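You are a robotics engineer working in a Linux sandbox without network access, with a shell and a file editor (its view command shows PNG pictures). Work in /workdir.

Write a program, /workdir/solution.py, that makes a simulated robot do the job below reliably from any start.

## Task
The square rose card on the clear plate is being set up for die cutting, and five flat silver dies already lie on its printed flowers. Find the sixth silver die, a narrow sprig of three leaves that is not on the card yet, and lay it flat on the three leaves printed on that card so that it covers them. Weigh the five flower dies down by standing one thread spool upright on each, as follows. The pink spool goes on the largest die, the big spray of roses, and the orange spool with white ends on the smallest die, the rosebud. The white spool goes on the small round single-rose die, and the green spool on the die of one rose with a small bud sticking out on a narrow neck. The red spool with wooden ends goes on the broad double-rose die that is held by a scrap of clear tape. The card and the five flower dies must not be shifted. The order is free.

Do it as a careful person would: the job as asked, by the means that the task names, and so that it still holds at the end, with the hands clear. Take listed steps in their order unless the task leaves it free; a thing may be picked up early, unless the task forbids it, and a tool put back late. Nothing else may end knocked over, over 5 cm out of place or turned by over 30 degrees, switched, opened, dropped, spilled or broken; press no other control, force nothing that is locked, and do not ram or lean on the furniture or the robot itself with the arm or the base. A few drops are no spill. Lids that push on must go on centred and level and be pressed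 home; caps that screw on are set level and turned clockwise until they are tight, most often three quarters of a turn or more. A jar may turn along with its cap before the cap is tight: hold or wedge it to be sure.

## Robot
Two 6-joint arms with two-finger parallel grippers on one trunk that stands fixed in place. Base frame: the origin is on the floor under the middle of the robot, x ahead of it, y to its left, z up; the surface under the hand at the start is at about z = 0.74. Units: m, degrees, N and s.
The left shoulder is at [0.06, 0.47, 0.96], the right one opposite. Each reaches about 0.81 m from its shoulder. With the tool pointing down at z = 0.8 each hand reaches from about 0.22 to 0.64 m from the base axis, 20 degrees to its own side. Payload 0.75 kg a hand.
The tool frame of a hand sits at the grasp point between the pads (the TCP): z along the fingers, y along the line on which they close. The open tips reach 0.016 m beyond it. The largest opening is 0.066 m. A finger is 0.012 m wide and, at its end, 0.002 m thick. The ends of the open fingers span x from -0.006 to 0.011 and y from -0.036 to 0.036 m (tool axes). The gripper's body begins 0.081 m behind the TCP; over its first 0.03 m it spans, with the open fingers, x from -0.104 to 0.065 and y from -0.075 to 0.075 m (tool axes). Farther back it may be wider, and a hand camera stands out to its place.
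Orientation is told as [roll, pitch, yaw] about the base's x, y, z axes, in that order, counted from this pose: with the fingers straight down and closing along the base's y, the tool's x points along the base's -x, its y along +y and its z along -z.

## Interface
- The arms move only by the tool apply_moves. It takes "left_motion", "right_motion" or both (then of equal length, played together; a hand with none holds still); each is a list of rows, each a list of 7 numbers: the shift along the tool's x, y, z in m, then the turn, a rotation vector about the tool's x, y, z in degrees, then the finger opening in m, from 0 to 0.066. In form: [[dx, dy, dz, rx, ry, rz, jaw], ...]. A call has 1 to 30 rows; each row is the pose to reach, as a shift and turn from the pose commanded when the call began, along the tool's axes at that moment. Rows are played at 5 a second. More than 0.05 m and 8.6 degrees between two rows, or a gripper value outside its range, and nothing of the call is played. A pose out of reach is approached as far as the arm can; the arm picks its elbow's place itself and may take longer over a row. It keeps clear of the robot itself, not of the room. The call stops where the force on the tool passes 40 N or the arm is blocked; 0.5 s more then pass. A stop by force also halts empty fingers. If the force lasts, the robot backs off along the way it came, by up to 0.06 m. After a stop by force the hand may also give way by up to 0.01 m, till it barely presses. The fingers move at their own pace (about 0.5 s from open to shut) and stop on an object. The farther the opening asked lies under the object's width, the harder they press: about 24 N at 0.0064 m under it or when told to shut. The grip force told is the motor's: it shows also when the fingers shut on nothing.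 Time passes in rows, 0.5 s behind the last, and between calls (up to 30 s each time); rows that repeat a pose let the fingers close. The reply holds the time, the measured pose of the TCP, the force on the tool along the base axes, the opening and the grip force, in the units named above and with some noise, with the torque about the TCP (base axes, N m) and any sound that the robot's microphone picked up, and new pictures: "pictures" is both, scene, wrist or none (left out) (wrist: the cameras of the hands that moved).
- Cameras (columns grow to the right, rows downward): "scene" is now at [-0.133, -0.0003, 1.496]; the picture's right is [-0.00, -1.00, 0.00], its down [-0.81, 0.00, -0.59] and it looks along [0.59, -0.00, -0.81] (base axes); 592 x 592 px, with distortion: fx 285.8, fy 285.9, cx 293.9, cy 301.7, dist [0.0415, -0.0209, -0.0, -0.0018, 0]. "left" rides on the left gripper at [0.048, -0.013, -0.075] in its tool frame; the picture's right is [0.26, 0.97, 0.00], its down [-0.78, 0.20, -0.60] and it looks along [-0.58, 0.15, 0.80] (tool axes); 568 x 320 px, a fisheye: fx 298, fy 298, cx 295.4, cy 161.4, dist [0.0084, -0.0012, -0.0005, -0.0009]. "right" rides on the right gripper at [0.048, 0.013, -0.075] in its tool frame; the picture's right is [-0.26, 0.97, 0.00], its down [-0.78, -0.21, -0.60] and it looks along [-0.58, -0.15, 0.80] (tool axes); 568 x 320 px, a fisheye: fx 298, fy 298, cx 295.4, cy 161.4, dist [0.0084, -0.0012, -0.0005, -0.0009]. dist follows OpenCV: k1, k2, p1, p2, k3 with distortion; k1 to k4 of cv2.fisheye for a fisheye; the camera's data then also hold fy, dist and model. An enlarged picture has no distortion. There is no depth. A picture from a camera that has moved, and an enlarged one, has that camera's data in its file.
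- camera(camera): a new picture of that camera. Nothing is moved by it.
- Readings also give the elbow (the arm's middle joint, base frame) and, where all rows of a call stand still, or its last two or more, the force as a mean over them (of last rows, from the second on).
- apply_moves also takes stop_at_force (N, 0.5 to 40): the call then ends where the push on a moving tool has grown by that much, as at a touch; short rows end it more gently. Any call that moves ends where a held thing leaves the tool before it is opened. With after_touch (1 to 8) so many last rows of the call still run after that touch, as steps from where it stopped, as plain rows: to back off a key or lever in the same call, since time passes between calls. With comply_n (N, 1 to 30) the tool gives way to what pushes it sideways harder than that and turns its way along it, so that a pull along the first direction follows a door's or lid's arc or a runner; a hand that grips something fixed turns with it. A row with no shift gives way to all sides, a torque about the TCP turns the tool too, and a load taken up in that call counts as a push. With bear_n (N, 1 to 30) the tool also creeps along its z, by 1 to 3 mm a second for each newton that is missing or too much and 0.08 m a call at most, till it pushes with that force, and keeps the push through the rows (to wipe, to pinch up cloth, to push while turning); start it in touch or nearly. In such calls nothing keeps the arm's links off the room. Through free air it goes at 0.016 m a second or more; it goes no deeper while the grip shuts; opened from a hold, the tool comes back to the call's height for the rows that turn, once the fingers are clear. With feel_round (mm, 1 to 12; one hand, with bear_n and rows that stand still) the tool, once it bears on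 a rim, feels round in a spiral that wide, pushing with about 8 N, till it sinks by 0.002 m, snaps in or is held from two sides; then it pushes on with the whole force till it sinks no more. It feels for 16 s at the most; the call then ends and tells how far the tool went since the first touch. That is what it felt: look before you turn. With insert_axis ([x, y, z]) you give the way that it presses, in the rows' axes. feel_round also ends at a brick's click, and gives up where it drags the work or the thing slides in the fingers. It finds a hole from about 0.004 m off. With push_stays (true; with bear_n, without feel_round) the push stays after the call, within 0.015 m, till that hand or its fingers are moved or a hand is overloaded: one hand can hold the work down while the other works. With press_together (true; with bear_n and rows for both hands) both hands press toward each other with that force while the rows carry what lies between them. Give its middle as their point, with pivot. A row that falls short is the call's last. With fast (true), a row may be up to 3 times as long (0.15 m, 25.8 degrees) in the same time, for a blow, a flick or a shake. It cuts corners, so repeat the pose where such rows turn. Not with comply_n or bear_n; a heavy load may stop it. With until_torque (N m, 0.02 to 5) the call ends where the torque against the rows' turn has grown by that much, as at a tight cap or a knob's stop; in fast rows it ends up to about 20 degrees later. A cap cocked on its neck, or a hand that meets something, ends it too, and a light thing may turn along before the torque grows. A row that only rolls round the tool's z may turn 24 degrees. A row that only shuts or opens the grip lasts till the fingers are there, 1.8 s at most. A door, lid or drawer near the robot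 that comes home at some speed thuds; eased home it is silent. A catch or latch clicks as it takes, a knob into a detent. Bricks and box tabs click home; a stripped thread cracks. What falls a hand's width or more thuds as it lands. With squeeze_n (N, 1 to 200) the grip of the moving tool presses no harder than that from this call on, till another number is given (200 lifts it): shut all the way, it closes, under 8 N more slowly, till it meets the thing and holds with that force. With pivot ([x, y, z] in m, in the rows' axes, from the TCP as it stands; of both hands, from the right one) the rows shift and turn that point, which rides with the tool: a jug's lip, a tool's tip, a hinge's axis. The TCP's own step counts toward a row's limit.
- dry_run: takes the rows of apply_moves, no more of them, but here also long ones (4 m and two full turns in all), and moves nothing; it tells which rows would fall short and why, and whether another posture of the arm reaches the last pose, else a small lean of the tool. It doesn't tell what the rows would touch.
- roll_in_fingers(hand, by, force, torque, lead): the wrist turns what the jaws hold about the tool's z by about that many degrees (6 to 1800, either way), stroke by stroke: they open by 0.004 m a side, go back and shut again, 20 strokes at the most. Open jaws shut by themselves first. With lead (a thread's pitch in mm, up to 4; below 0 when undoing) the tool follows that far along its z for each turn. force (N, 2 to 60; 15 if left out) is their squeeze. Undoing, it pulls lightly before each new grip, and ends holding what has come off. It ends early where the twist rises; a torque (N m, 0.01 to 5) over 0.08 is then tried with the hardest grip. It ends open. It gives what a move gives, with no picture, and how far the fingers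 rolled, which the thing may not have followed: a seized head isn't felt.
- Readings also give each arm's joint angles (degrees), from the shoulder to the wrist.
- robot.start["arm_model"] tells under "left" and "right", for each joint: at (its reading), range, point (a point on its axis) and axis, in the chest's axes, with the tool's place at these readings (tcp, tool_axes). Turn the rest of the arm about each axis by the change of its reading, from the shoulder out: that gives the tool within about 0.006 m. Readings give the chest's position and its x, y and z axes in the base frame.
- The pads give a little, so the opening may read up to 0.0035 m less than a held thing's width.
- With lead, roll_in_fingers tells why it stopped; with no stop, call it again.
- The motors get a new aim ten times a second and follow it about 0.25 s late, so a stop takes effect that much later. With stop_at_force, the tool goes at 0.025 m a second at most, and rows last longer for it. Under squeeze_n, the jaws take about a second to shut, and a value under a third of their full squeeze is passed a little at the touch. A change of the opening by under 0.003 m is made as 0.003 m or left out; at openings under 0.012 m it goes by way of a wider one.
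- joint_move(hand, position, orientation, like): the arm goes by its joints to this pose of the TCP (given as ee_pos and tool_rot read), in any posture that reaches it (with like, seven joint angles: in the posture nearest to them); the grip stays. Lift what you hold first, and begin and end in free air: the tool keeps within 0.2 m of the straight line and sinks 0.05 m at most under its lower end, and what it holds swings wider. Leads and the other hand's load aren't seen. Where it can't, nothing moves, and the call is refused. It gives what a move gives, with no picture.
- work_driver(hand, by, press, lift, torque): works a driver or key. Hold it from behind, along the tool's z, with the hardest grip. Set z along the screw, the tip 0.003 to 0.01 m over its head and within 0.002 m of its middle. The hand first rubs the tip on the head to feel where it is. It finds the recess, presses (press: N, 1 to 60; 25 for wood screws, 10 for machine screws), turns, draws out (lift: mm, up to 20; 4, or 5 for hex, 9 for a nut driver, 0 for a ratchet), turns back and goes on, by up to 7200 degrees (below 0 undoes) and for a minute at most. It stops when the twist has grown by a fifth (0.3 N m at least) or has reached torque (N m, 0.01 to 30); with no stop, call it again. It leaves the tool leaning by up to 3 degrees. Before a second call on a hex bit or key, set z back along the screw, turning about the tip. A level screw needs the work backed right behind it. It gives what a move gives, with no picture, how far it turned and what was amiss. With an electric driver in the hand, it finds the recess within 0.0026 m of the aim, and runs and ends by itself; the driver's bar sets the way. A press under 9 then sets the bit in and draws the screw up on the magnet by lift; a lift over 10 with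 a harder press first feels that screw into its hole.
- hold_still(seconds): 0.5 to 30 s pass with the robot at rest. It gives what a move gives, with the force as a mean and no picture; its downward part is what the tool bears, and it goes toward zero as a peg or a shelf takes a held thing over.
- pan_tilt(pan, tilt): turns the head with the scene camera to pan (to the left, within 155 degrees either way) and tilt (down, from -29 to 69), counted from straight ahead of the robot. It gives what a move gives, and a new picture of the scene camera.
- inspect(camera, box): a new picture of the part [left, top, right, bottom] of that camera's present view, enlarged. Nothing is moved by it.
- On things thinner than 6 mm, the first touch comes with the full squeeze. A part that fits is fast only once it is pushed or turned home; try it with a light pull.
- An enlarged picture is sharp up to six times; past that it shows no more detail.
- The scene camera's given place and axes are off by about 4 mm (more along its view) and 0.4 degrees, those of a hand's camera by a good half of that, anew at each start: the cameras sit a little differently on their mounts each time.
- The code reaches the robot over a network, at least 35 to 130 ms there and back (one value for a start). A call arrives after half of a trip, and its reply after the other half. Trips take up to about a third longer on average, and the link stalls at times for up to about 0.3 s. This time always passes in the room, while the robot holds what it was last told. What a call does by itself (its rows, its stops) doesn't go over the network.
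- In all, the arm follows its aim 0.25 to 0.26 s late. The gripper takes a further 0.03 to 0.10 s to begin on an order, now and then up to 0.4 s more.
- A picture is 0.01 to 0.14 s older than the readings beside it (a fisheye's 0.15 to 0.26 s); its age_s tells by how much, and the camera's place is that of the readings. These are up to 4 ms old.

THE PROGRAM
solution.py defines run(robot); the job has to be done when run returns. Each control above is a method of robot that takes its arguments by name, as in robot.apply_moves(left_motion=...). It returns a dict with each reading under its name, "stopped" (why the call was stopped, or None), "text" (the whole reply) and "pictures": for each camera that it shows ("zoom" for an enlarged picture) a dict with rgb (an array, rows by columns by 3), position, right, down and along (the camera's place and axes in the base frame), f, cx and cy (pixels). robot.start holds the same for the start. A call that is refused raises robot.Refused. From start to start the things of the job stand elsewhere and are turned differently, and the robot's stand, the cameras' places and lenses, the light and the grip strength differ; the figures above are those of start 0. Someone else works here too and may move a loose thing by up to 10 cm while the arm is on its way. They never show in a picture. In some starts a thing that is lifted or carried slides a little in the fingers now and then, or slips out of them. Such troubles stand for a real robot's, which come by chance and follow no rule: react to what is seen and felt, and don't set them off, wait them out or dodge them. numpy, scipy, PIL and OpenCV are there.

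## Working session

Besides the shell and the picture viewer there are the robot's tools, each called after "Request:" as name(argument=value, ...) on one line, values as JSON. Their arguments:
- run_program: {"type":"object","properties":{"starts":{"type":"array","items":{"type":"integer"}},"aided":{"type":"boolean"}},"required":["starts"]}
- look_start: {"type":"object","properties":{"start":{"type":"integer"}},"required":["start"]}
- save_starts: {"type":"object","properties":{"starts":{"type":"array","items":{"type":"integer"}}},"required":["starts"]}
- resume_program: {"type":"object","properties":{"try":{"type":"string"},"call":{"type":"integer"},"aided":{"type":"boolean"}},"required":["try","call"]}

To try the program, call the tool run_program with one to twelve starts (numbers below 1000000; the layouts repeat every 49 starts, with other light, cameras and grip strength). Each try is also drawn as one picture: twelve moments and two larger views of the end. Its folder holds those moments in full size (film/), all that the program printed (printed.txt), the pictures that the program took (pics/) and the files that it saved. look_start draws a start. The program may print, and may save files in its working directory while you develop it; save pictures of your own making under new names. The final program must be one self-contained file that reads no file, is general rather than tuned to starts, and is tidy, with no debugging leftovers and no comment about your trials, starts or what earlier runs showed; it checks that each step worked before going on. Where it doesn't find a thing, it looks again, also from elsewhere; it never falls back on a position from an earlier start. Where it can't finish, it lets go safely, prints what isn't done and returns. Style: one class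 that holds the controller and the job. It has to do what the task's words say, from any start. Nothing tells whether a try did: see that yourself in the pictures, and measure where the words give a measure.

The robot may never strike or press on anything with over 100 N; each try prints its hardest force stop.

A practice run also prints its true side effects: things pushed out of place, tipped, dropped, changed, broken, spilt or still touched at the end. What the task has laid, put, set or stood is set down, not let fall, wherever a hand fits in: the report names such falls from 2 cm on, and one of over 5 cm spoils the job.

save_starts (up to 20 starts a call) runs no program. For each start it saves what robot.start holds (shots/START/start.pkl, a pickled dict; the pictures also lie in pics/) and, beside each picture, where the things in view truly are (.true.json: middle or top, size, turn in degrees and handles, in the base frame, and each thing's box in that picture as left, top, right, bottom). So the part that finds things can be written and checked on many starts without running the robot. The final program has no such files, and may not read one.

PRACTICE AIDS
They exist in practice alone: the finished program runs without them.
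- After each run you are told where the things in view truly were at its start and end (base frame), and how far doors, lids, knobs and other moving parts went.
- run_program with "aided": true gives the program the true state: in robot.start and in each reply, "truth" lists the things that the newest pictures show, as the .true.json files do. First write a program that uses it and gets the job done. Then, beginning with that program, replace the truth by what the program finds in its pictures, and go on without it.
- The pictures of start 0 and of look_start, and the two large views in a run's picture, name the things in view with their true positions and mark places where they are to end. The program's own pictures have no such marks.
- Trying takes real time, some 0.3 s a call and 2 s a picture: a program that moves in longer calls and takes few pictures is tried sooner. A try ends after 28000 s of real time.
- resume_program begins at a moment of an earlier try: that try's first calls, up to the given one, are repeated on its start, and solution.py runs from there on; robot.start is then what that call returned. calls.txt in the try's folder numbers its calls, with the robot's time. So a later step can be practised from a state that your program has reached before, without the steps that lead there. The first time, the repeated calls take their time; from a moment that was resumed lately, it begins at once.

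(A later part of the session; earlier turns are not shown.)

```bash
cd /workdir && ls && wc -l src/*.py dev/dbg.py && cat build.sh && cat src/00_head.py src/10_geom.py src/25_const.py
```

```text
__pycache__
build.sh
dev
m.png
pics
runs
shots
solution.py
src
src_v0
start0
tab.py
   16 src/00_head.py
   96 src/10_geom.py
   53 src/20_shapes.py
   35 src/25_const.py
  292 src/30_vision.py
   49 src/40_room.py
  265 src/50_ctrl.py
  326 src/60_job.py
   59 dev/dbg.py
 1191 total
#!/bin/bash
cd /workdir; cat src/*.py "$@" > solution.py; python3 -m py_compile solution.py
"""Lay the leaf die on the card's printed leaves and stand a thread spool on each flower die.

The scene camera finds the things roughly. The hand cameras then fit outline models to the edges
in their pictures, which tells where the fingers truly are and what they hold.
Poses are 4x4 matrices, twists are [shift, rotation vector]; units are m and rad unless named.
"""
from types import SimpleNamespace

import cv2
import numpy as np
from numpy.linalg import inv, norm
from scipy.optimize import linear_sum_assignment
from scipy.spatial.transform import Rotation

cv2.setNumThreads(1)
rad = np.radians


# ---------------------------------------------------------------- geometry

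def frame(position, axes=None):
    pose = np.eye(4)
    pose[:3, 3] = position
    if axes is not None:
        pose[:3, :3] = axes
    return pose


def turn(vector):
    return cv2.Rodrigues(np.asarray(vector, float))[0]


def turn_of(axes):
    return Rotation.from_matrix(axes).as_rotvec()


def twist(six):
    return frame(six[:3], turn(six[3:]))


def twist_of(pose):
    return np.r_[pose[:3, 3], turn_of(pose[:3, :3])]


def nudged(pose, six):
    """The pose shifted, and turned about its own origin, along the base axes."""
    return frame(pose[:3, 3] + six[:3], turn(six[3:]) @ pose[:3, :3])


def gap(goal, pose):
    """The nudge that takes pose to goal."""
    return np.r_[goal[:3, 3] - pose[:3, 3], turn_of(goal[:3, :3] @ pose[:3, :3].T)]


def adjoint(pose):
    axes = pose[:3, :3]
    matrix = np.kron(np.eye(2), axes)
    matrix[:3, 3:] = np.cross(np.eye(3), pose[:3, 3]) @ axes
    return matrix


def apply(pose, points):
    return np.asarray(points) @ pose[:3, :3].T + pose[:3, 3]


def flat(position, yaw=0.0):
    return frame(position, turn([0, 0, yaw]))


def yaw_of(pose):
    return np.arctan2(pose[1, 0], pose[0, 0])


def heading_of(tool):
    return np.arctan2(-tool[0, 1], tool[1, 1])


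def level(pose):
    return flat(pose[:3, 3], yaw_of(pose))


def wrap(angle):
    return (angle + np.pi) % (2 * np.pi) - np.pi


def raised(pose, height):
    return frame(pose[:3, 3] + [0, 0, height], pose[:3, :3])


def spread(shift, angle):
    """Covariance of a twist from its standard deviations (one or three of each)."""
    return np.diag(np.r_[np.broadcast_to(shift, 3), np.broadcast_to(angle, 3)] ** 2)


FINGERS_DOWN = np.diag([-1.0, 1.0, -1.0])


def hand_pose(point, heading, lean, held=(0, 0, 0)):
    """The tool leaning toward heading, closing level, with its point `held` at `point`."""
    axes = turn([0, 0, heading]) @ turn([0, -lean, 0]) @ FINGERS_DOWN
    return frame(np.asarray(point) - axes @ held, axes)


def outline(text):
    """A counter-clockwise polygon in m from pairs in mm."""
    points = np.array([pair.split(",") for pair in text.split()], float) / 1000
    return points if cv2.contourArea(np.float32(points), True) > 0 else points[::-1]


def centroid(polygon):
    moments = cv2.moments(np.float32(polygon * 1000))
    return np.array([moments["m10"], moments["m01"]]) / moments["m00"] / 1000

TABLE_Z = 0.7403
CARD_Z = 0.7457
CARD_HALF = 0.0762
DIE_THICK = 0.0008
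LID_RADIUS, LID_Z, JAR_RADIUS = 0.0255, 0.836, 0.031

# The leaf die's x runs along the sprig. It is pushed at its far tip and pinched across its near leaf.
LEAF_ON_CARD = flat([0.0384, -0.0555, 0], rad(27.7))
LEAF_TIP = np.array([0.0366, 0.0011, 0])
LEAF_WAIST = np.array([-0.026, 0.001, 0])

SPOOL_RADIUS, SPOOL_HEIGHT, THREAD_RADIUS = 0.014, 0.043, 0.0123
# A spool's rims as (radius, height): top, hole, under the top flange, the thread's lower end, two of the foot.
SPOOL_RIMS = [(0.014, 0.042), (0.003, 0.043), (0.0139, 0.0387), (0.0123, 0.0073), (0.014, 0.0042), (0.014, 0.001)]
# Each spool's die and tints (see spool_tints), the farthest die first.
SPOOLS = {
    "white": ("single rose", (0.08, -0.05, 0.02)),
    "red": ("double rose", (0.98, -0.09, 0.52)),
    "orange": ("rosebud", (0.6, -0.68, 0.03)),
    "pink": ("rose spray", (0.48, 0.13, 0.02)),
    "green": ("rose and bud", (-0.5, -0.52, 0.03)),
}

# The shut finger's silhouette in the tool frame: outer edge, the tip's two corners, far edge.
FINGER = np.array([[12.7, 11.5, -4.1], [9.0, 0.15, 17.4], [-1.1, -0.1, 16.7], [-13.6, 3.3, -18.5]]) / 1000
FINGERTIP = FINGER[1] * [1, 0, 1]
SPOOL_HOLD = np.array([0.0045, 0, 0.015])
OPEN, ROUND_SPOOL, OFF_SPOOL = 0.066, 0.046, 0.038
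HANDS = ("right", "left")
JOINTS = [0, 1, 3, 4, 5, 6]
UPPER_ARM, FOREARM, WRIST_TO_TCP, WRIST_REACH = 0.306, 0.3, 0.2, 0.592
PLATFORM_X, PLATFORM_Z = 0.18, 0.84
CLEAR_Z = 0.89
IMPOSSIBLE = 100
```

```bash
cd /workdir && cat src/30_vision.py src/40_room.py
```

```text
# ---------------------------------------------------------------- pictures and outline models
# A model maps the thing's pose in the camera to edge points, their tangents and their kinds.

EDGE, TO_PINK, TO_LIGHT, COLOUR = range(4)
PINKNESS = np.float32([0.5, -1, 0.5])


def camera_pose(picture):
    return frame(picture["position"], np.array([picture["right"], picture["down"], picture["along"]]).T)


def pixels(picture, points):
    """Where points given in the camera's frame show in the picture."""
    x, y, z = np.moveaxis(points, -1, 0)
    k = picture.get("dist")
    if picture.get("model") == "fisheye":
        radius = np.maximum(np.hypot(x, y), 1e-9)
        angle = np.arctan2(radius, z)
        scale = angle * np.polyval([*k[::-1], 1], angle ** 2) / radius
        x, y = x * scale, y * scale
    else:
        x, y = x / np.maximum(z, 1e-3), y / np.maximum(z, 1e-3)
        if k is not None:
            r2 = x * x + y * y
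            scale = 1 + r2 * (k[0] + r2 * (k[1] + r2 * k[4]))
            x, y = (x * scale + 2 * k[2] * x * y + k[3] * (r2 + 2 * x * x),
                    y * scale + 2 * k[3] * x * y + k[2] * (r2 + 2 * y * y))
    return np.stack([picture["cx"] + picture["f"] * x, picture["cy"] + picture.get("fy", picture["f"]) * y], -1)


def sample(image, where):
    return cv2.remap(image, np.ascontiguousarray(where, np.float32), None, cv2.INTER_LINEAR)


def make_view(picture, camera):
    """A picture with its camera's pose and the channels in which edges are sought."""
    rgb = cv2.GaussianBlur(picture["rgb"].astype(np.float32), (0, 0), 0.8)
    log = np.log(rgb + 0.08 * np.percentile(rgb.max(2), 85) + 1)
    return SimpleNamespace(picture=picture, camera=camera, rgb=rgb, log=log, light=log.mean(2),
                           pink=log @ PINKNESS,
                           free=np.ones(rgb.shape[:2], np.uint8), fields={})


def hide(view, points, margin=3):
    """Leave out of the view whatever the hull of these world points covers."""
    local = apply(inv(view.camera), points)
    if local[:, 2].min() > 0.005:
        hull = cv2.convexHull(np.int32(np.clip(pixels(view.picture, local), -9999, 9999)))
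        cv2.fillConvexPoly(view.free, hull, 0)
        cv2.polylines(view.free, [hull], True, 0, 2 * margin + 1)
        view.fields.clear()


def gradients(image):
    return (np.atleast_3d(cv2.Sobel(image, cv2.CV_32F, *d, scale=1 / 8)) for d in ((1, 0), (0, 1)))


def edge_lines(image, floor):
    """Each pixel's edge direction with its angle doubled, fading below the contrast `floor`."""
    gx, gy = gradients(image)
    return np.dstack([(gx * gx - gy * gy).mean(2), 2 * (gx * gy).mean(2)]) / (
        (gx * gx + gy * gy).mean(2, keepdims=True) + floor ** 2)


def doubled(normals):
    return np.stack([normals[..., 0] ** 2 - normals[..., 1] ** 2, 2 * normals[..., 0] * normals[..., 1]], -1)


def edge_field(view, kind, blur):
    """Edge directions (doubled where the side does not matter), spread over `blur` pixels."""
    if (kind, blur) not in view.fields:
        if blur:
            field = cv2.GaussianBlur(edge_field(view, kind, 0), (0, 0), blur) * np.hypot(blur, 1.2) / 1.2
        elif kind in (EDGE, COLOUR):
            field = edge_lines(view.light if kind == EDGE else view.log, 0.02) * view.free[..., None]
        else:
            field = np.dstack([*gradients(cv2.GaussianBlur(view.pink, (0, 0), 0.8) if kind == TO_PINK else view.light)])
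            size = norm(field, axis=2, keepdims=True)
            field = field * view.free[..., None] * size / (size ** 2 + 0.04 ** 2)
        view.fields[kind, blur] = field.astype(np.float32)
    return view.fields[kind, blur]


def project_edges(view, pose, points, tangents):
    """Pixels, unit normals and pixels per metre of edge points of a thing at `pose` in the camera."""
    local = apply(pose, points)
    where = pixels(view.picture, local)
    along = (pixels(view.picture, local + 1e-4 * tangents @ pose[:3, :3].T) - where) / 1e-4
    scale = np.maximum(norm(along, axis=-1), 1e-6)
    return where, np.stack([along[..., 1], -along[..., 0]], -1) / scale[..., None], scale


def pixel_jacobian(view, pose, points, where):
    return np.stack([(pixels(view.picture, apply(pose @ twist(step), points)) - where) / 1e-4
                     for step in 1e-4 * np.eye(6)], -1)


def edge_score(view, where, normals, kinds, blur):
    """Mean agreement with the picture's edges of each row of placed edge points."""
    total = 0
    for kind in set(kinds):
        chosen = kinds == kind
        wanted = doubled(normals[chosen]) if kind in (EDGE, COLOUR) else normals[chosen]
        total = total + (sample(edge_field(view, kind, blur), where[:, chosen]) * wanted).sum((1, 2))
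    return total / len(kinds)


def is_free(view, where, border=4):
    height, width = view.free.shape
    inside = np.all((where > border) & (where < [width - 1 - border, height - 1 - border]), -1)
    column, row = np.clip(np.round(where), 0, [width - 1, height - 1]).astype(int).T
    return inside & (view.free[row, column] > 0)


def search(view, pose, model, cov, count=300, tries=900):
    """The twist within `cov` that best lays the model on the edges, by sampling from coarse to fine."""
    random = np.random.default_rng(0)
    points, tangents, kinds = model(pose)
    where, _, scale = project_edges(view, pose, points, tangents)
    weight = np.minimum(scale, 2 * np.median(scale)) * np.where(is_free(view, where, -10), 1, 0.02)
    chosen = np.searchsorted(np.cumsum(weight) / weight.sum(), (np.arange(count) + 0.5) / count)
    points, tangents, kinds = points[chosen], tangents[chosen], kinds[chosen]
    mean, scatter, precision = np.zeros(6), cov, inv(cov)
    for blur in (8, 6, 4, 3, 2, 1.3):
        anchor = mean
        where, normals, _ = project_edges(view, pose @ twist(anchor), points, tangents)
        slope = pixel_jacobian(view, pose @ twist(anchor), points, where).reshape(-1, 6)
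        for _ in range(2):
            guesses = random.standard_normal((tries, 6)) @ np.linalg.cholesky(scatter).T + mean
            guesses[0] = mean
            placed = where + ((guesses - anchor) @ slope.T).reshape(tries, -1, 2)
            score = 400 * edge_score(view, placed, normals, kinds, blur) - (guesses @ precision * guesses).sum(1)
            best = guesses[np.argsort(-score)[:tries // 25]]
            mean, scatter = best[:tries // 80].mean(0), 1.6 * np.cov(best.T) + 0.06 * scatter
    return mean


def nearest_edges(view, where, normals, kinds, reach):
    """Offset along each normal to the strongest edge within reach, and that edge's strength."""
    steps = np.arange(-reach - 3, reach + 3.01, 0.5)
    line = where[:, None] + steps[None, :, None] * normals[:, None]
    side = np.c_[-normals[:, 1], normals[:, 0]][:, None]
    colour = sum(sample(view.log, line + k * side) for k in (-1, 0, 1)) / 3
    light, rise = colour.mean(2), (colour[:, 8:-4] - colour[:, 4:-8]) / 2
    groove = np.maximum(light[:, 9:-3] + light[:, 3:-9] - 2 * light[:, 6:-6], 0) * 0.58
    strength = np.choose(kinds[:, None], [np.hypot(rise.mean(2), groove), rise @ PINKNESS, rise.mean(2),
                                          norm(rise, axis=2) / np.sqrt(3)])
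    peak = np.clip(strength.argmax(1), 1, strength.shape[1] - 2)
    before, at, after = (strength[np.arange(len(peak)), peak + k] for k in (-1, 0, 1))
    offset = steps[6:-6][peak] + 0.25 * np.clip((before - after) / np.minimum(before + after - 2 * at, -1e-9), -1, 1)
    return offset, np.where((at >= before) & (at >= after) & (at > 0.008), at, 0)


def fit(view, guess, model, cov, seek=True):
    """Fit a model whose world pose is about `guess`, within the covariance `cov` of its own twist.

    Gives the pose, the twist to it, the picture's information on that twist, and the share and
    number of visible edge points that lie on an edge.
    """
    start, precision = inv(view.camera) @ guess, inv(cov)
    shift = search(view, start, model, cov) if seek else np.zeros(6)
    for reach in (4, 3, 2, 2):
        pose = start @ twist(shift)
        points, tangents, kinds = model(pose)
        where, normals, scale = project_edges(view, pose, points, tangents)
        seen = is_free(view, where)
        if seen.sum() < 10:
            return SimpleNamespace(pose=guess, twist=np.zeros(6), info=np.zeros((6, 6)), share=0.0, count=0)
        points, kinds, where, normals, scale = (a[seen] for a in (points, kinds, where, normals, scale))
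        offset, strength = nearest_edges(view, where, normals, kinds, reach)
        slope = np.einsum("ni,nij->nj", normals, pixel_jacobian(view, pose, points, where))
        trust = strength ** 2 / (strength ** 2 + 0.02 ** 2) * np.minimum(1, scale / np.median(scale))
        trust *= min(1, 60 / max(trust.sum(), 1)) / 0.5 ** 2
        step = np.zeros(6)
        for _ in range(6):
            miss = offset - slope @ step
            weight = trust / (1 + (miss / (0.35 * reach)) ** 2) ** 2
            info = slope.T @ (slope * weight[:, None])
            step = np.linalg.solve(info + precision, slope.T @ (weight * offset) - precision @ shift)
        shift = twist_of(twist(shift) @ twist(step))
    good = (strength > 0) & (np.abs(miss) < 1)
    return SimpleNamespace(pose=guess @ twist(shift), twist=shift, info=info, share=good.mean(), count=good.sum())


def match(view, centre, reach, model, yaws=(0,), step=0.001, count=1):
    """The best places for a model's flat outline on the level plane through `centre`, as (score, pose)."""
    points, tangents, _ = model(frame([0, 0, 1], FINGERS_DOWN))
    radius = int(norm(points[:, :2], axis=1).max() / step) + 2
    ticks = np.arange(-(reach // step) - radius, reach // step + radius + 1) * step
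    grid = np.dstack([*np.meshgrid(ticks, ticks), np.zeros((len(ticks),) * 2)]) + centre
    local = apply(inv(view.camera), grid)
    where = pixels(view.picture, local)
    usable = cv2.erode(np.uint8(sample(view.free, where) * (local[..., 2] > 0.02)), np.ones((5, 5)))
    lines = edge_lines(cv2.GaussianBlur(sample(view.log, where), (0, 0), 0.7), 0.025) * usable[..., None]
    lines = cv2.GaussianBlur(np.float32(lines), (0, 0), 0.9)
    scores = []
    for yaw in yaws:
        axes = turn([0, 0, yaw])
        column, row = np.round(points @ axes.T / step + radius).astype(int).T[:2]
        kernel = np.zeros((2 * radius + 1, 2 * radius + 1, 2), np.float32)
        np.add.at(kernel, (row, column), -doubled(tangents @ axes.T) / len(points))
        scores.append(cv2.matchTemplate(lines, kernel, cv2.TM_CCORR))
    best, found = np.max(scores, 0), []
    for _ in range(count):
        row, column = np.unravel_index(best.argmax(), best.shape)
        yaw = yaws[np.argmax([score[row, column] for score in scores])]
        found.append((best[row, column], flat(grid[row + radius, column + radius], yaw)))
        cv2.circle(best, (int(column), int(row)), radius, -1, -1)
    return found


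def plate_model(parts, spacing):
    """Flat shapes given as (polygon, kind, thickness). An edge that faces the camera shows its wall."""
    rows = []
    for polygon, kind, thickness in parts:
        for a, b in zip(polygon, np.roll(polygon, -1, 0)):
            count = max(1, round(norm(b - a) / spacing))
            rows += [[*(a + (b - a) * (k + 0.5) / count), thickness, *((a - b) / norm(b - a)), 0, kind]
                     for k in range(count)]
    points, tangents, kinds = np.split(np.array(rows), [3, 6], 1)

    def model(pose):
        facing = np.cross(tangents, inv(pose)[:3, 3] - points)[:, 2] > 0
        return points * np.where(facing[:, None], [1, 1, 0.5], 1), tangents, kinds.ravel().astype(int)
    return model


def circle(radius, count=48):
    angle = (np.arange(count) + 0.5) * 2 * np.pi / count
    return radius * np.c_[np.cos(angle), np.sin(angle)]


def spool_model(pose):
    """The rims and flanks of a spool, whose origin is the middle of its foot, that the camera can see."""
    eye = inv(pose)[:3, 3]
    ring, side, parts = circle(1), eye[:2] / norm(eye[:2]), []
    for index, (radius, height) in enumerate(SPOOL_RIMS):
        near = (ring, ring[::2], ring[ring @ eye[:2] > radius])[min(index, 2)]
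        parts.append(np.c_[radius * near, np.full(len(near), height), near[:, 1], -near[:, 0], 0 * near[:, 0]])
    toward = min(THREAD_RADIUS / norm(eye[:2]), 1)
    for sign in (-1, 1):
        flank = THREAD_RADIUS * (toward * side + sign * np.sqrt(1 - toward ** 2) * side[::-1] * [-1, 1])
        parts.append([[*flank, height, 0, 0, 1] for height in np.linspace(0.009, 0.035, 16)])
    points, tangents = np.hsplit(np.vstack(parts), 2)
    shown = spool_shows(eye, points)
    return points[shown], tangents[shown], np.full(shown.sum(), COLOUR)


def spool_shows(eye, points):
    """Whether points on a spool are clear of its top flange as seen from `eye`."""
    under = SPOOL_RIMS[2][1]
    crossing = points + (eye - points) * ((under - points[:, 2]) / (eye[2] - points[:, 2]))[:, None]
    return (points[:, 2] >= under) | (norm(crossing[:, :2], axis=1) > SPOOL_RADIUS + 0.0005)


def spool_tints(view, pose):
    """Log ratios red/green and blue/green of a spool's thread (nan if hidden) and red/blue of its top."""
    eye, ring = (inv(pose) @ view.camera)[:3, 3], circle(1)
    facing = THREAD_RADIUS * ring[ring @ eye[:2] > 0.6 * norm(eye[:2])]
    thread = np.array([[*point, height] for point in facing for height in np.linspace(0.011, 0.033, 8)])
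    colours = []
    for points in (thread[spool_shows(eye, thread)], np.c_[0.009 * ring, np.full(len(ring), SPOOL_HEIGHT)]):
        where = pixels(view.picture, apply(inv(view.camera) @ pose, points))
        where = where[is_free(view, where)]
        colours.append(np.log(np.median(sample(view.rgb, where[None])[0], 0) + 8) if len(where) > 11 else np.full(3, np.nan))
    (red, green, blue), top = colours
    return np.array([red - green, blue - green, top[0] - top[2]])


def finger_corners(opening, side):
    return (FINGER + [0, opening / 2, 0]) * [1, side, 1]


def finger_model(opening):
    points, tangents = [], []
    for side in (-1, 1):
        corners = finger_corners(opening, side)
        for a, b, count, end in zip(corners, corners[1:], (14, 8, 20), (0.06, 0.15, 0.06)):
            points.append(np.linspace(a + end * (b - a), b - end * (b - a), count))
            tangents.append(np.tile(side * (a - b) / norm(b - a), (count, 1)))
    points, tangents = np.vstack(points), np.vstack(tangents)
    return lambda pose: (points, tangents, np.full(len(points), TO_LIGHT))


CARD_BORDER = CARD_HALF * np.array([[1, 1], [-1, 1], [-1, -1], [1, -1]])
CARD_PARTS = [(CARD_BORDER, TO_PINK, 0)] + [(die, EDGE, DIE_THICK) for die in FLOWER_DIES.values()]
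CARD_MODEL = plate_model(CARD_PARTS + [(leaf, EDGE, 0) for leaf in PRINTED_LEAVES], 0.0015)
LEAF_MODEL = plate_model([(LEAF_DIE, EDGE, DIE_THICK)], 0.0007)
LID_MODEL = plate_model([(circle(LID_RADIUS, 120), COLOUR, 0)], 0.002)
SPOOL_TOP_MODEL = plate_model([(circle(radius), COLOUR, 0) for radius, _ in SPOOL_RIMS[:2]], 0.002)


# ---------------------------------------------------------------- room for the hand

def hand_points(opening):
    """Points on the fingers, the gripper's body and the camera, in the tool frame."""
    points = [[x, y, -0.081] for x in np.linspace(-0.104, 0.065, 6) for y in np.linspace(-0.075, 0.075, 7)]
    points += [[0.06, y, -0.068] for y in (-0.03, -0.01, 0.01, 0.03)]
    for back in (0, 0.012, 0.024, 0.04, 0.058, 0.078):
        for x in np.linspace(-0.001 - 0.36 * back, 0.009 + 0.17 * back, 3):
            for y in (0, min(0.002 + 0.53 * back, 0.042)):
                points += [[x, side * (opening / 2 + y), 0.017 - back] for side in (-1, 1)]
    return np.array(points)


def spool_points(pose):
    return apply(pose, [[*point, height] for point in circle(SPOOL_RADIUS, 12) for height in (0, SPOOL_HEIGHT)])


def leaf_points(pose):
    return apply(pose, np.c_[LEAF_DIE, np.zeros(len(LEAF_DIE))])


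def clearance(poses, points, obstacles):
    """How near the tool's points come to the robot's platform and to posts given as (x, y, radius, top)."""
    placed = np.vstack([apply(pose, points) for pose in poses])
    least = np.maximum(placed[:, 0] - PLATFORM_X, placed[:, 2] - PLATFORM_Z).min()
    for x, y, radius, top in obstacles:
        least = min(least, np.maximum(np.hypot(placed[:, 0] - x, placed[:, 1] - y) - radius, placed[:, 2] - top).min())
    return least


def between(start, goal, spacing):
    step = gap(goal, start)
    count = int(max(norm(step[:3]), 0.1 * norm(step[3:])) / spacing) + 1
    return [nudged(start, step * (k + 1) / count) for k in range(count)]


def backed(pose, distance):
    return pose @ frame([0, 0, -distance])


def overhead(pose):
    """The pose drawn back along the fingers till it is above everything on the table."""
    return backed(pose, max(CLEAR_Z - pose[2, 3], 0) / max(-pose[2, 2], 0.6))


def spool_grasp(foot, heading, lean):
    return hand_pose(np.asarray(foot) + [0, 0, SPOOL_HEIGHT / 2], heading, lean, SPOOL_HOLD)
```

```bash
cd /workdir && cat src/50_ctrl.py
```

```text
class Trouble(Exception):
    """A step did not work."""


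class DieSetter:
    """The arms' controller and the job."""

    def __init__(self, robot):
        self.robot = robot
        self.readings = robot.start
        self.arms = {hand: self.make_arm(hand) for hand in HANDS}
        self.scene = robot.start["pictures"]["scene"]
        self.scene_fix = np.eye(4)
        self.card = self.jar = None
        self.spools = {}
        self.leaf_laid = False

    # ------------------------------------------------------------ arm model

    def make_arm(self, hand):
        start = self.robot.start
        model = start["arm_model"][hand]
        chest = frame(start["chest position"], np.array(start["chest axes"]).T)
        axes = np.array(model["axis"])[JOINTS] @ chest[:3, :3].T
        tool = chest @ frame(model["tcp"], Rotation.from_matrix(np.array(model["tool_axes"]).T).as_matrix())
        points = apply(chest, np.array(model["point"])[JOINTS])
        # How the tool lies off its reading: joint zeros, wrist sag, tool twist, base twist, a local rest.
        deviations = np.r_[0.012, 0.003, 0.01, 0.03, 0.028, 0.02, 0.033, [0.0025] * 3, [0.003] * 3,
                           0.008, 0.008, 0.003, [0.01] * 3, [0.0014] * 3, [0.003] * 3]
        return SimpleNamespace(
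            zero=rad(model["at"])[JOINTS], limits=rad(model["range"])[JOINTS], points=points,
            axes=axes / norm(axes, axis=1, keepdims=True), tool=tool, shoulder=points[1],
            command=self.read_pose(hand), aim_known=False, opening=OPEN, calibrated=False,
            mount=inv(self.read_pose(hand)) @ camera_pose(start["pictures"][hand]),
            error=np.zeros(25), cov=np.diag(deviations ** 2), local=np.diag(deviations[19:] ** 2),
            fixed_at=rad(model["at"])[JOINTS])

    def forward(self, hand, joints):
        """The tool's pose as it would be read at these joint angles, and its Jacobian."""
        arm, pose, axes, points = self.arms[hand], np.eye(4), [], []
        for axis, point, angle in zip(arm.axes, arm.points, joints - arm.zero):
            axes.append(pose[:3, :3] @ axis)
            points.append(apply(pose, point))
            rotation = turn(axis * angle)
            pose = pose @ frame(point - rotation @ point, rotation)
        pose = pose @ arm.tool
        return pose, np.vstack([np.cross(axes, pose[:3, 3] - np.array(points)).T, np.transpose(axes)])

    def error_terms(self, hand, joints):
        """The read pose, its Jacobian, and the map from the error's parameters to the tool's true nudge."""
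        pose, jacobian = self.forward(hand, joints)
        kept = np.exp(-0.5 * (norm(joints - self.arms[hand].fixed_at) / 0.3) ** 2)
        terms = np.c_[jacobian, -jacobian[:, 4] * jacobian[2, 4], np.kron(np.eye(2), pose[:3, :3]),
                      adjoint(frame([0.5, 0, TABLE_Z] - pose[:3, 3])), kept * np.eye(6)]
        return pose, jacobian, terms

    def solve(self, hand, goal, joints, true=True):
        """Joint angles near `joints` that truly give the goal (or read as it), or come nearest to it."""
        arm, weights = self.arms[hand], np.repeat([1, WRIST_TO_TCP], 3)
        for _ in range(30):
            pose, jacobian, terms = self.error_terms(hand, joints)
            miss = gap(goal, nudged(pose, terms @ arm.error * true)) * weights
            if norm(miss) < 2e-5:
                break
            jacobian = jacobian * weights[:, None]
            step = np.linalg.solve(jacobian.T @ jacobian + 1e-5 * np.eye(6), jacobian.T @ miss)
            joints = np.clip(joints + step * min(1, 0.4 / np.abs(step).max()), *arm.limits.T)
            joints[2] = max(joints[2], rad(16))
        return joints

    def read_pose(self, hand):
        axes = Rotation.from_euler("xyz", self.readings[hand + "_tool_rot"], degrees=True).as_matrix()
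        return frame(self.readings[hand + "_ee_pos"], axes @ FINGERS_DOWN)

    def joints(self, hand):
        return self.solve(hand, self.read_pose(hand), rad(self.readings[hand + "_joint angles"])[JOINTS], true=False)

    def tool(self, hand):
        """The best estimate of where the tool truly is."""
        return nudged(self.read_pose(hand), self.error_terms(hand, self.joints(hand))[2] @ self.arms[hand].error)

    def strain(self, hand, pose):
        """How awkward a pose is for the arm: up to about 1 is easy."""
        out = pose[:3, 3] - WRIST_TO_TCP * pose[:3, 2] - self.arms[hand].shoulder
        span, azimuth = norm(out), np.arctan2(out[1], out[0])
        if not 0.2 < span < WRIST_REACH:
            return IMPOSSIBLE
        droop = np.arccos((span ** 2 + FOREARM ** 2 - UPPER_ARM ** 2) / (2 * span * FOREARM)) - np.arcsin(out[2] / span)
        along, aside, up = pose[:3, 2] @ turn([0, 0, azimuth]) @ turn([0, droop, 0])
        bend, roll, spin = np.arccos(along), np.arctan2(aside, -up), wrap(heading_of(pose) - azimuth)
        if not rad(24) < bend < rad(118) or abs(roll) > rad(75) or abs(spin) > rad(140):
            return IMPOSSIBLE
        return (roll / 0.7) ** 2 + (spin / 1.1) ** 2 + (span / WRIST_REACH) ** 60 + (rad(24) / bend) ** 4

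    def outward(self, hand, point):
        out = np.asarray(point)[:2] - self.arms[hand].shoulder[:2]
        return np.arctan2(out[1], out[0])

    # ------------------------------------------------------------ moving

    def friction_band(self, hand, joints):
        """How far a joint's aim must lie from it to keep it moving backward (row 0) or forward (row 1)."""
        pose = self.forward(hand, joints)[0]
        lever = norm((pose[:3, 3] - WRIST_TO_TCP * pose[:3, 2] - self.arms[hand].shoulder)[:2]) - 0.38
        return rad([[-0.14, -2.1 - 3.6 * lever, -0.85, -0.13, -0.2, -0.17],
                    [0.15, 0.02 - 2.7 * lever, 0.02, 0.13, 0.18, 0.2]])

    def play(self, hand, aims, **options):
        """Send poses as rows, in as many calls as they need."""
        arm = self.arms[hand]
        poses, last = [], arm.command
        for aim in aims:
            step = gap(aim, last)
            count = int(max(norm(step[:3]) / 0.045, norm(step[3:]) / rad(8))) + 1
            poses += [nudged(last, step * (k + 1) / count) for k in range(count)]
            last = aim
        for first in range(0, len(poses), 30):
            steps = [twist_of(inv(arm.command) @ pose) for pose in poses[first:first + 30]]
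            rows = [[*map(float, step[:3]), *map(float, np.degrees(step[3:])), arm.opening] for step in steps]
            self.readings = self.robot.apply_moves(**{hand + "_motion": rows}, **options)
            arm.command = poses[first:first + 30][-1]
            if self.readings["stopped"]:
                arm.command, arm.aim_known = self.read_pose(hand), False
                raise Trouble(f"the {hand} arm was stopped: {self.readings['stopped']}")

    def move(self, hand, *goals, speed=0.12, rest=1):
        """Take the tool through true poses in straight lines, aiming past each joint's sag and friction."""
        arm = self.arms[hand]
        joints = began = self.joints(hand)
        lead = self.solve(hand, arm.command, joints, true=False) - joints
        here, path = self.tool(hand), []
        for goal in goals:
            step = gap(goal, here)
            if goal is not goals[-1] and norm(step) < 0.002:
                continue
            count = int(max(norm(step[:3]), norm(step[3:]) * 0.2) / (speed * 0.2)) + 1
            shares = np.arange(1, count + 1) / count
            if goal is goals[-1] and count > 1:
                shares = 1 - np.linspace(1, 0, count + 3)[1:] ** 1.6
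            for share in shares:
                joints = self.solve(hand, nudged(here, step * share), joints)
                path.append(joints)
            here = goal
        pose, _, terms = self.error_terms(hand, joints)
        if norm(gap(here, nudged(pose, terms @ arm.error))[:3]) > 0.003:
            raise Trouble(f"the {hand} arm cannot reach {np.round(here[:3, 3], 3)}")
        aims, last = [], began
        for joints in path:
            moving = np.abs(joints - last) > rad(0.03)
            side = (joints > last).astype(int)
            lead = np.where(moving, self.friction_band(hand, joints)[side, range(6)], lead)
            if not aims:
                aims.append(self.forward(hand, last + lead)[0])
            aims.append(self.forward(hand, joints + lead)[0])
            last = np.where(moving, joints, last)
        self.play(hand, aims + aims[-1:] * rest)

    def settle(self, hand, goal, within=0.0007, held=(0, 0, 0), tries=6):
        """Trim the tool's point `held` onto its goal, easing each joint up to the edge of its friction."""
        arm = self.arms[hand]
        for _ in range(tries):
            joints, miss = self.joints(hand), gap(goal @ frame(held), self.tool(hand) @ frame(held))
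            if norm(miss[:3]) < within and norm(miss[3:]) < rad(0.8):
                return True
            pose, jacobian = self.forward(hand, joints)
            weights = np.repeat([1, 0.05], 3)
            jacobian = weights[:, None] * (adjoint(frame(-pose[:3, :3] @ held)) @ jacobian)
            lead = self.solve(hand, arm.command, joints, true=False) - joints
            back, forth = self.friction_band(hand, joints)
            step = np.linalg.lstsq(jacobian, weights * miss, rcond=None)[0]
            for _ in range(2):
                slack = np.where(step > 0, forth - lead, lead - back).clip(0)
                cost = np.diag((0.03 + 0.08 * slack / (forth - back)) ** 2)
                step = np.linalg.solve(jacobian.T @ jacobian + cost * 0.3, jacobian.T @ (weights * miss))
            margin = rad([0.07, 0.2, 0.3, 0.1, 0.2, 0.15])
            eased = np.where(step > 0, np.maximum(lead, forth - margin), np.minimum(lead, back + margin))
            lead = np.where(np.abs(step) * norm(jacobian, axis=0) > 0.0002, eased, lead)
            self.play(hand, [self.forward(hand, joints + lead + share * step)[0] for share in (0.3, 1, 1)])
        return False

    def travel(self, hand, goal):
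        """Take the hand to a pose by a way that leads over everything."""
        self.move(hand, overhead(self.tool(hand)), overhead(goal), goal, speed=0.18)

    def park(self, hand):
        """Take the hand out of the scene camera's way. A move by the joints makes the arm's aim known."""
        arm = self.arms[hand]
        pose = hand_pose([0.32, 0.78 * arm.shoulder[1], 1.0], 0.5 * self.outward(hand, [0.32, 0]), 0)
        if self.tool(hand)[2, 3] < 1.02 and norm(gap(pose, self.tool(hand))) > 0.1:
            self.travel(hand, pose)
        if not arm.aim_known:
            angles = Rotation.from_matrix(pose[:3, :3] @ FINGERS_DOWN).as_euler("xyz", degrees=True)
            self.readings = self.robot.joint_move(
                hand=hand, position=pose[:3, 3].tolist(), orientation=angles.tolist(),
                like=self.robot.start[hand + "_joint angles"])
            arm.command, arm.aim_known = pose, True

    def grip(self, hand, opening, rows=4, **options):
        self.arms[hand].opening = float(opening)
        self.play(hand, [self.arms[hand].command] * rows, **options)
        return self.readings[hand + "_opening"]

    # ------------------------------------------------------------ seeing

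    def zoom(self, camera, point, size, pose):
        """An enlarged picture, `size` pixels wide, round a world point; `pose` is the camera's."""
        picture = self.robot.start["pictures"][camera]
        height, width = picture["rgb"].shape[:2]
        size = int(min(size, height))
        corner = np.clip(pixels(picture, apply(inv(pose), point)) - size / 2, 0, [width - size, height - size])
        left, top = map(int, corner)
        return self.robot.inspect(camera=camera, box=[left, top, left + size, top + size])["pictures"]["zoom"]

    def scene_view(self, point, width):
        """An enlarged picture of the scene camera that spans about `width` round a point."""
        camera = self.scene_fix @ camera_pose(self.scene)
        picture = self.zoom("scene", point, self.scene["f"] * width / apply(inv(camera), point)[2], camera)
        return make_view(picture, self.scene_fix @ camera_pose(picture))

    def hand_view(self, hand, point=None, size=200, fingers=False):
        """A new picture of the hand's camera, enlarged round a point if one is given."""
        tool = self.tool(hand)
        camera = tool @ self.arms[hand].mount
        whole = point is None
        view = make_view(self.robot.camera(camera=hand)["pictures"][hand] if whole
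                         else self.zoom(hand, point, size, camera), camera)
        for side in () if fingers else (-1, 1):
            outer, near, far, back = finger_corners(self.readings[hand + "_opening"], side)
            wedge = [near, far, near + 3 * (outer - near), far + 1.9 * (back - far), [0.0, side * 0.07, -0.04]]
            hide(view, apply(tool, wedge), 3 if whole else 6)
        return view

    def find_mount(self, hand):
        """Measure where the camera sits from how it sees its own fingers."""
        arm, total, shift = self.arms[hand], np.zeros((6, 6)), np.zeros(6)
        cov = spread(0.004, 0.004)
        for opening in (0.03, OPEN):
            self.grip(hand, opening)
            view = self.hand_view(hand, fingers=True)
            found = fit(view, self.tool(hand), finger_model(self.readings[hand + "_opening"]), cov)
            if found.share > 0.6:
                total += found.info + inv(cov)
                shift += (found.info + inv(cov)) @ found.twist
        if not total.any():
            raise Trouble(f"the {hand} camera does not see its fingers")
        arm.mount = inv(twist(np.linalg.solve(total, shift))) @ arm.mount

    def fix_on_card(self, hand, view, model=CARD_MODEL):
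        """Correct the arm's error model, and the view's camera pose, by the card in the view."""
        arm, joints = self.arms[hand], self.joints(hand)
        kept = np.exp(-0.5 * (norm(joints - arm.fixed_at) / 0.3) ** 2)
        fade = np.r_[np.ones(19), np.full(6, kept)]
        arm.error, arm.cov, arm.fixed_at = arm.error * fade, arm.cov * np.outer(fade, fade), joints
        arm.cov[19:, 19:] += (1 - kept ** 2) * arm.local + spread(0.0002, 0.001)
        terms = adjoint(inv(self.card) @ frame(self.tool(hand)[:3, 3])) @ self.error_terms(hand, joints)[2]
        cov = 3 * terms @ arm.cov @ terms.T
        found = fit(view, self.card, model, cov)
        if found.share < 0.5 or found.count < 80:
            return False
        arm.cov = inv(inv(arm.cov) + terms.T @ found.info @ terms)
        arm.error = arm.error - arm.cov @ terms.T @ (found.info + inv(cov)) @ found.twist
        view.camera = self.tool(hand) @ arm.mount
        return True
```

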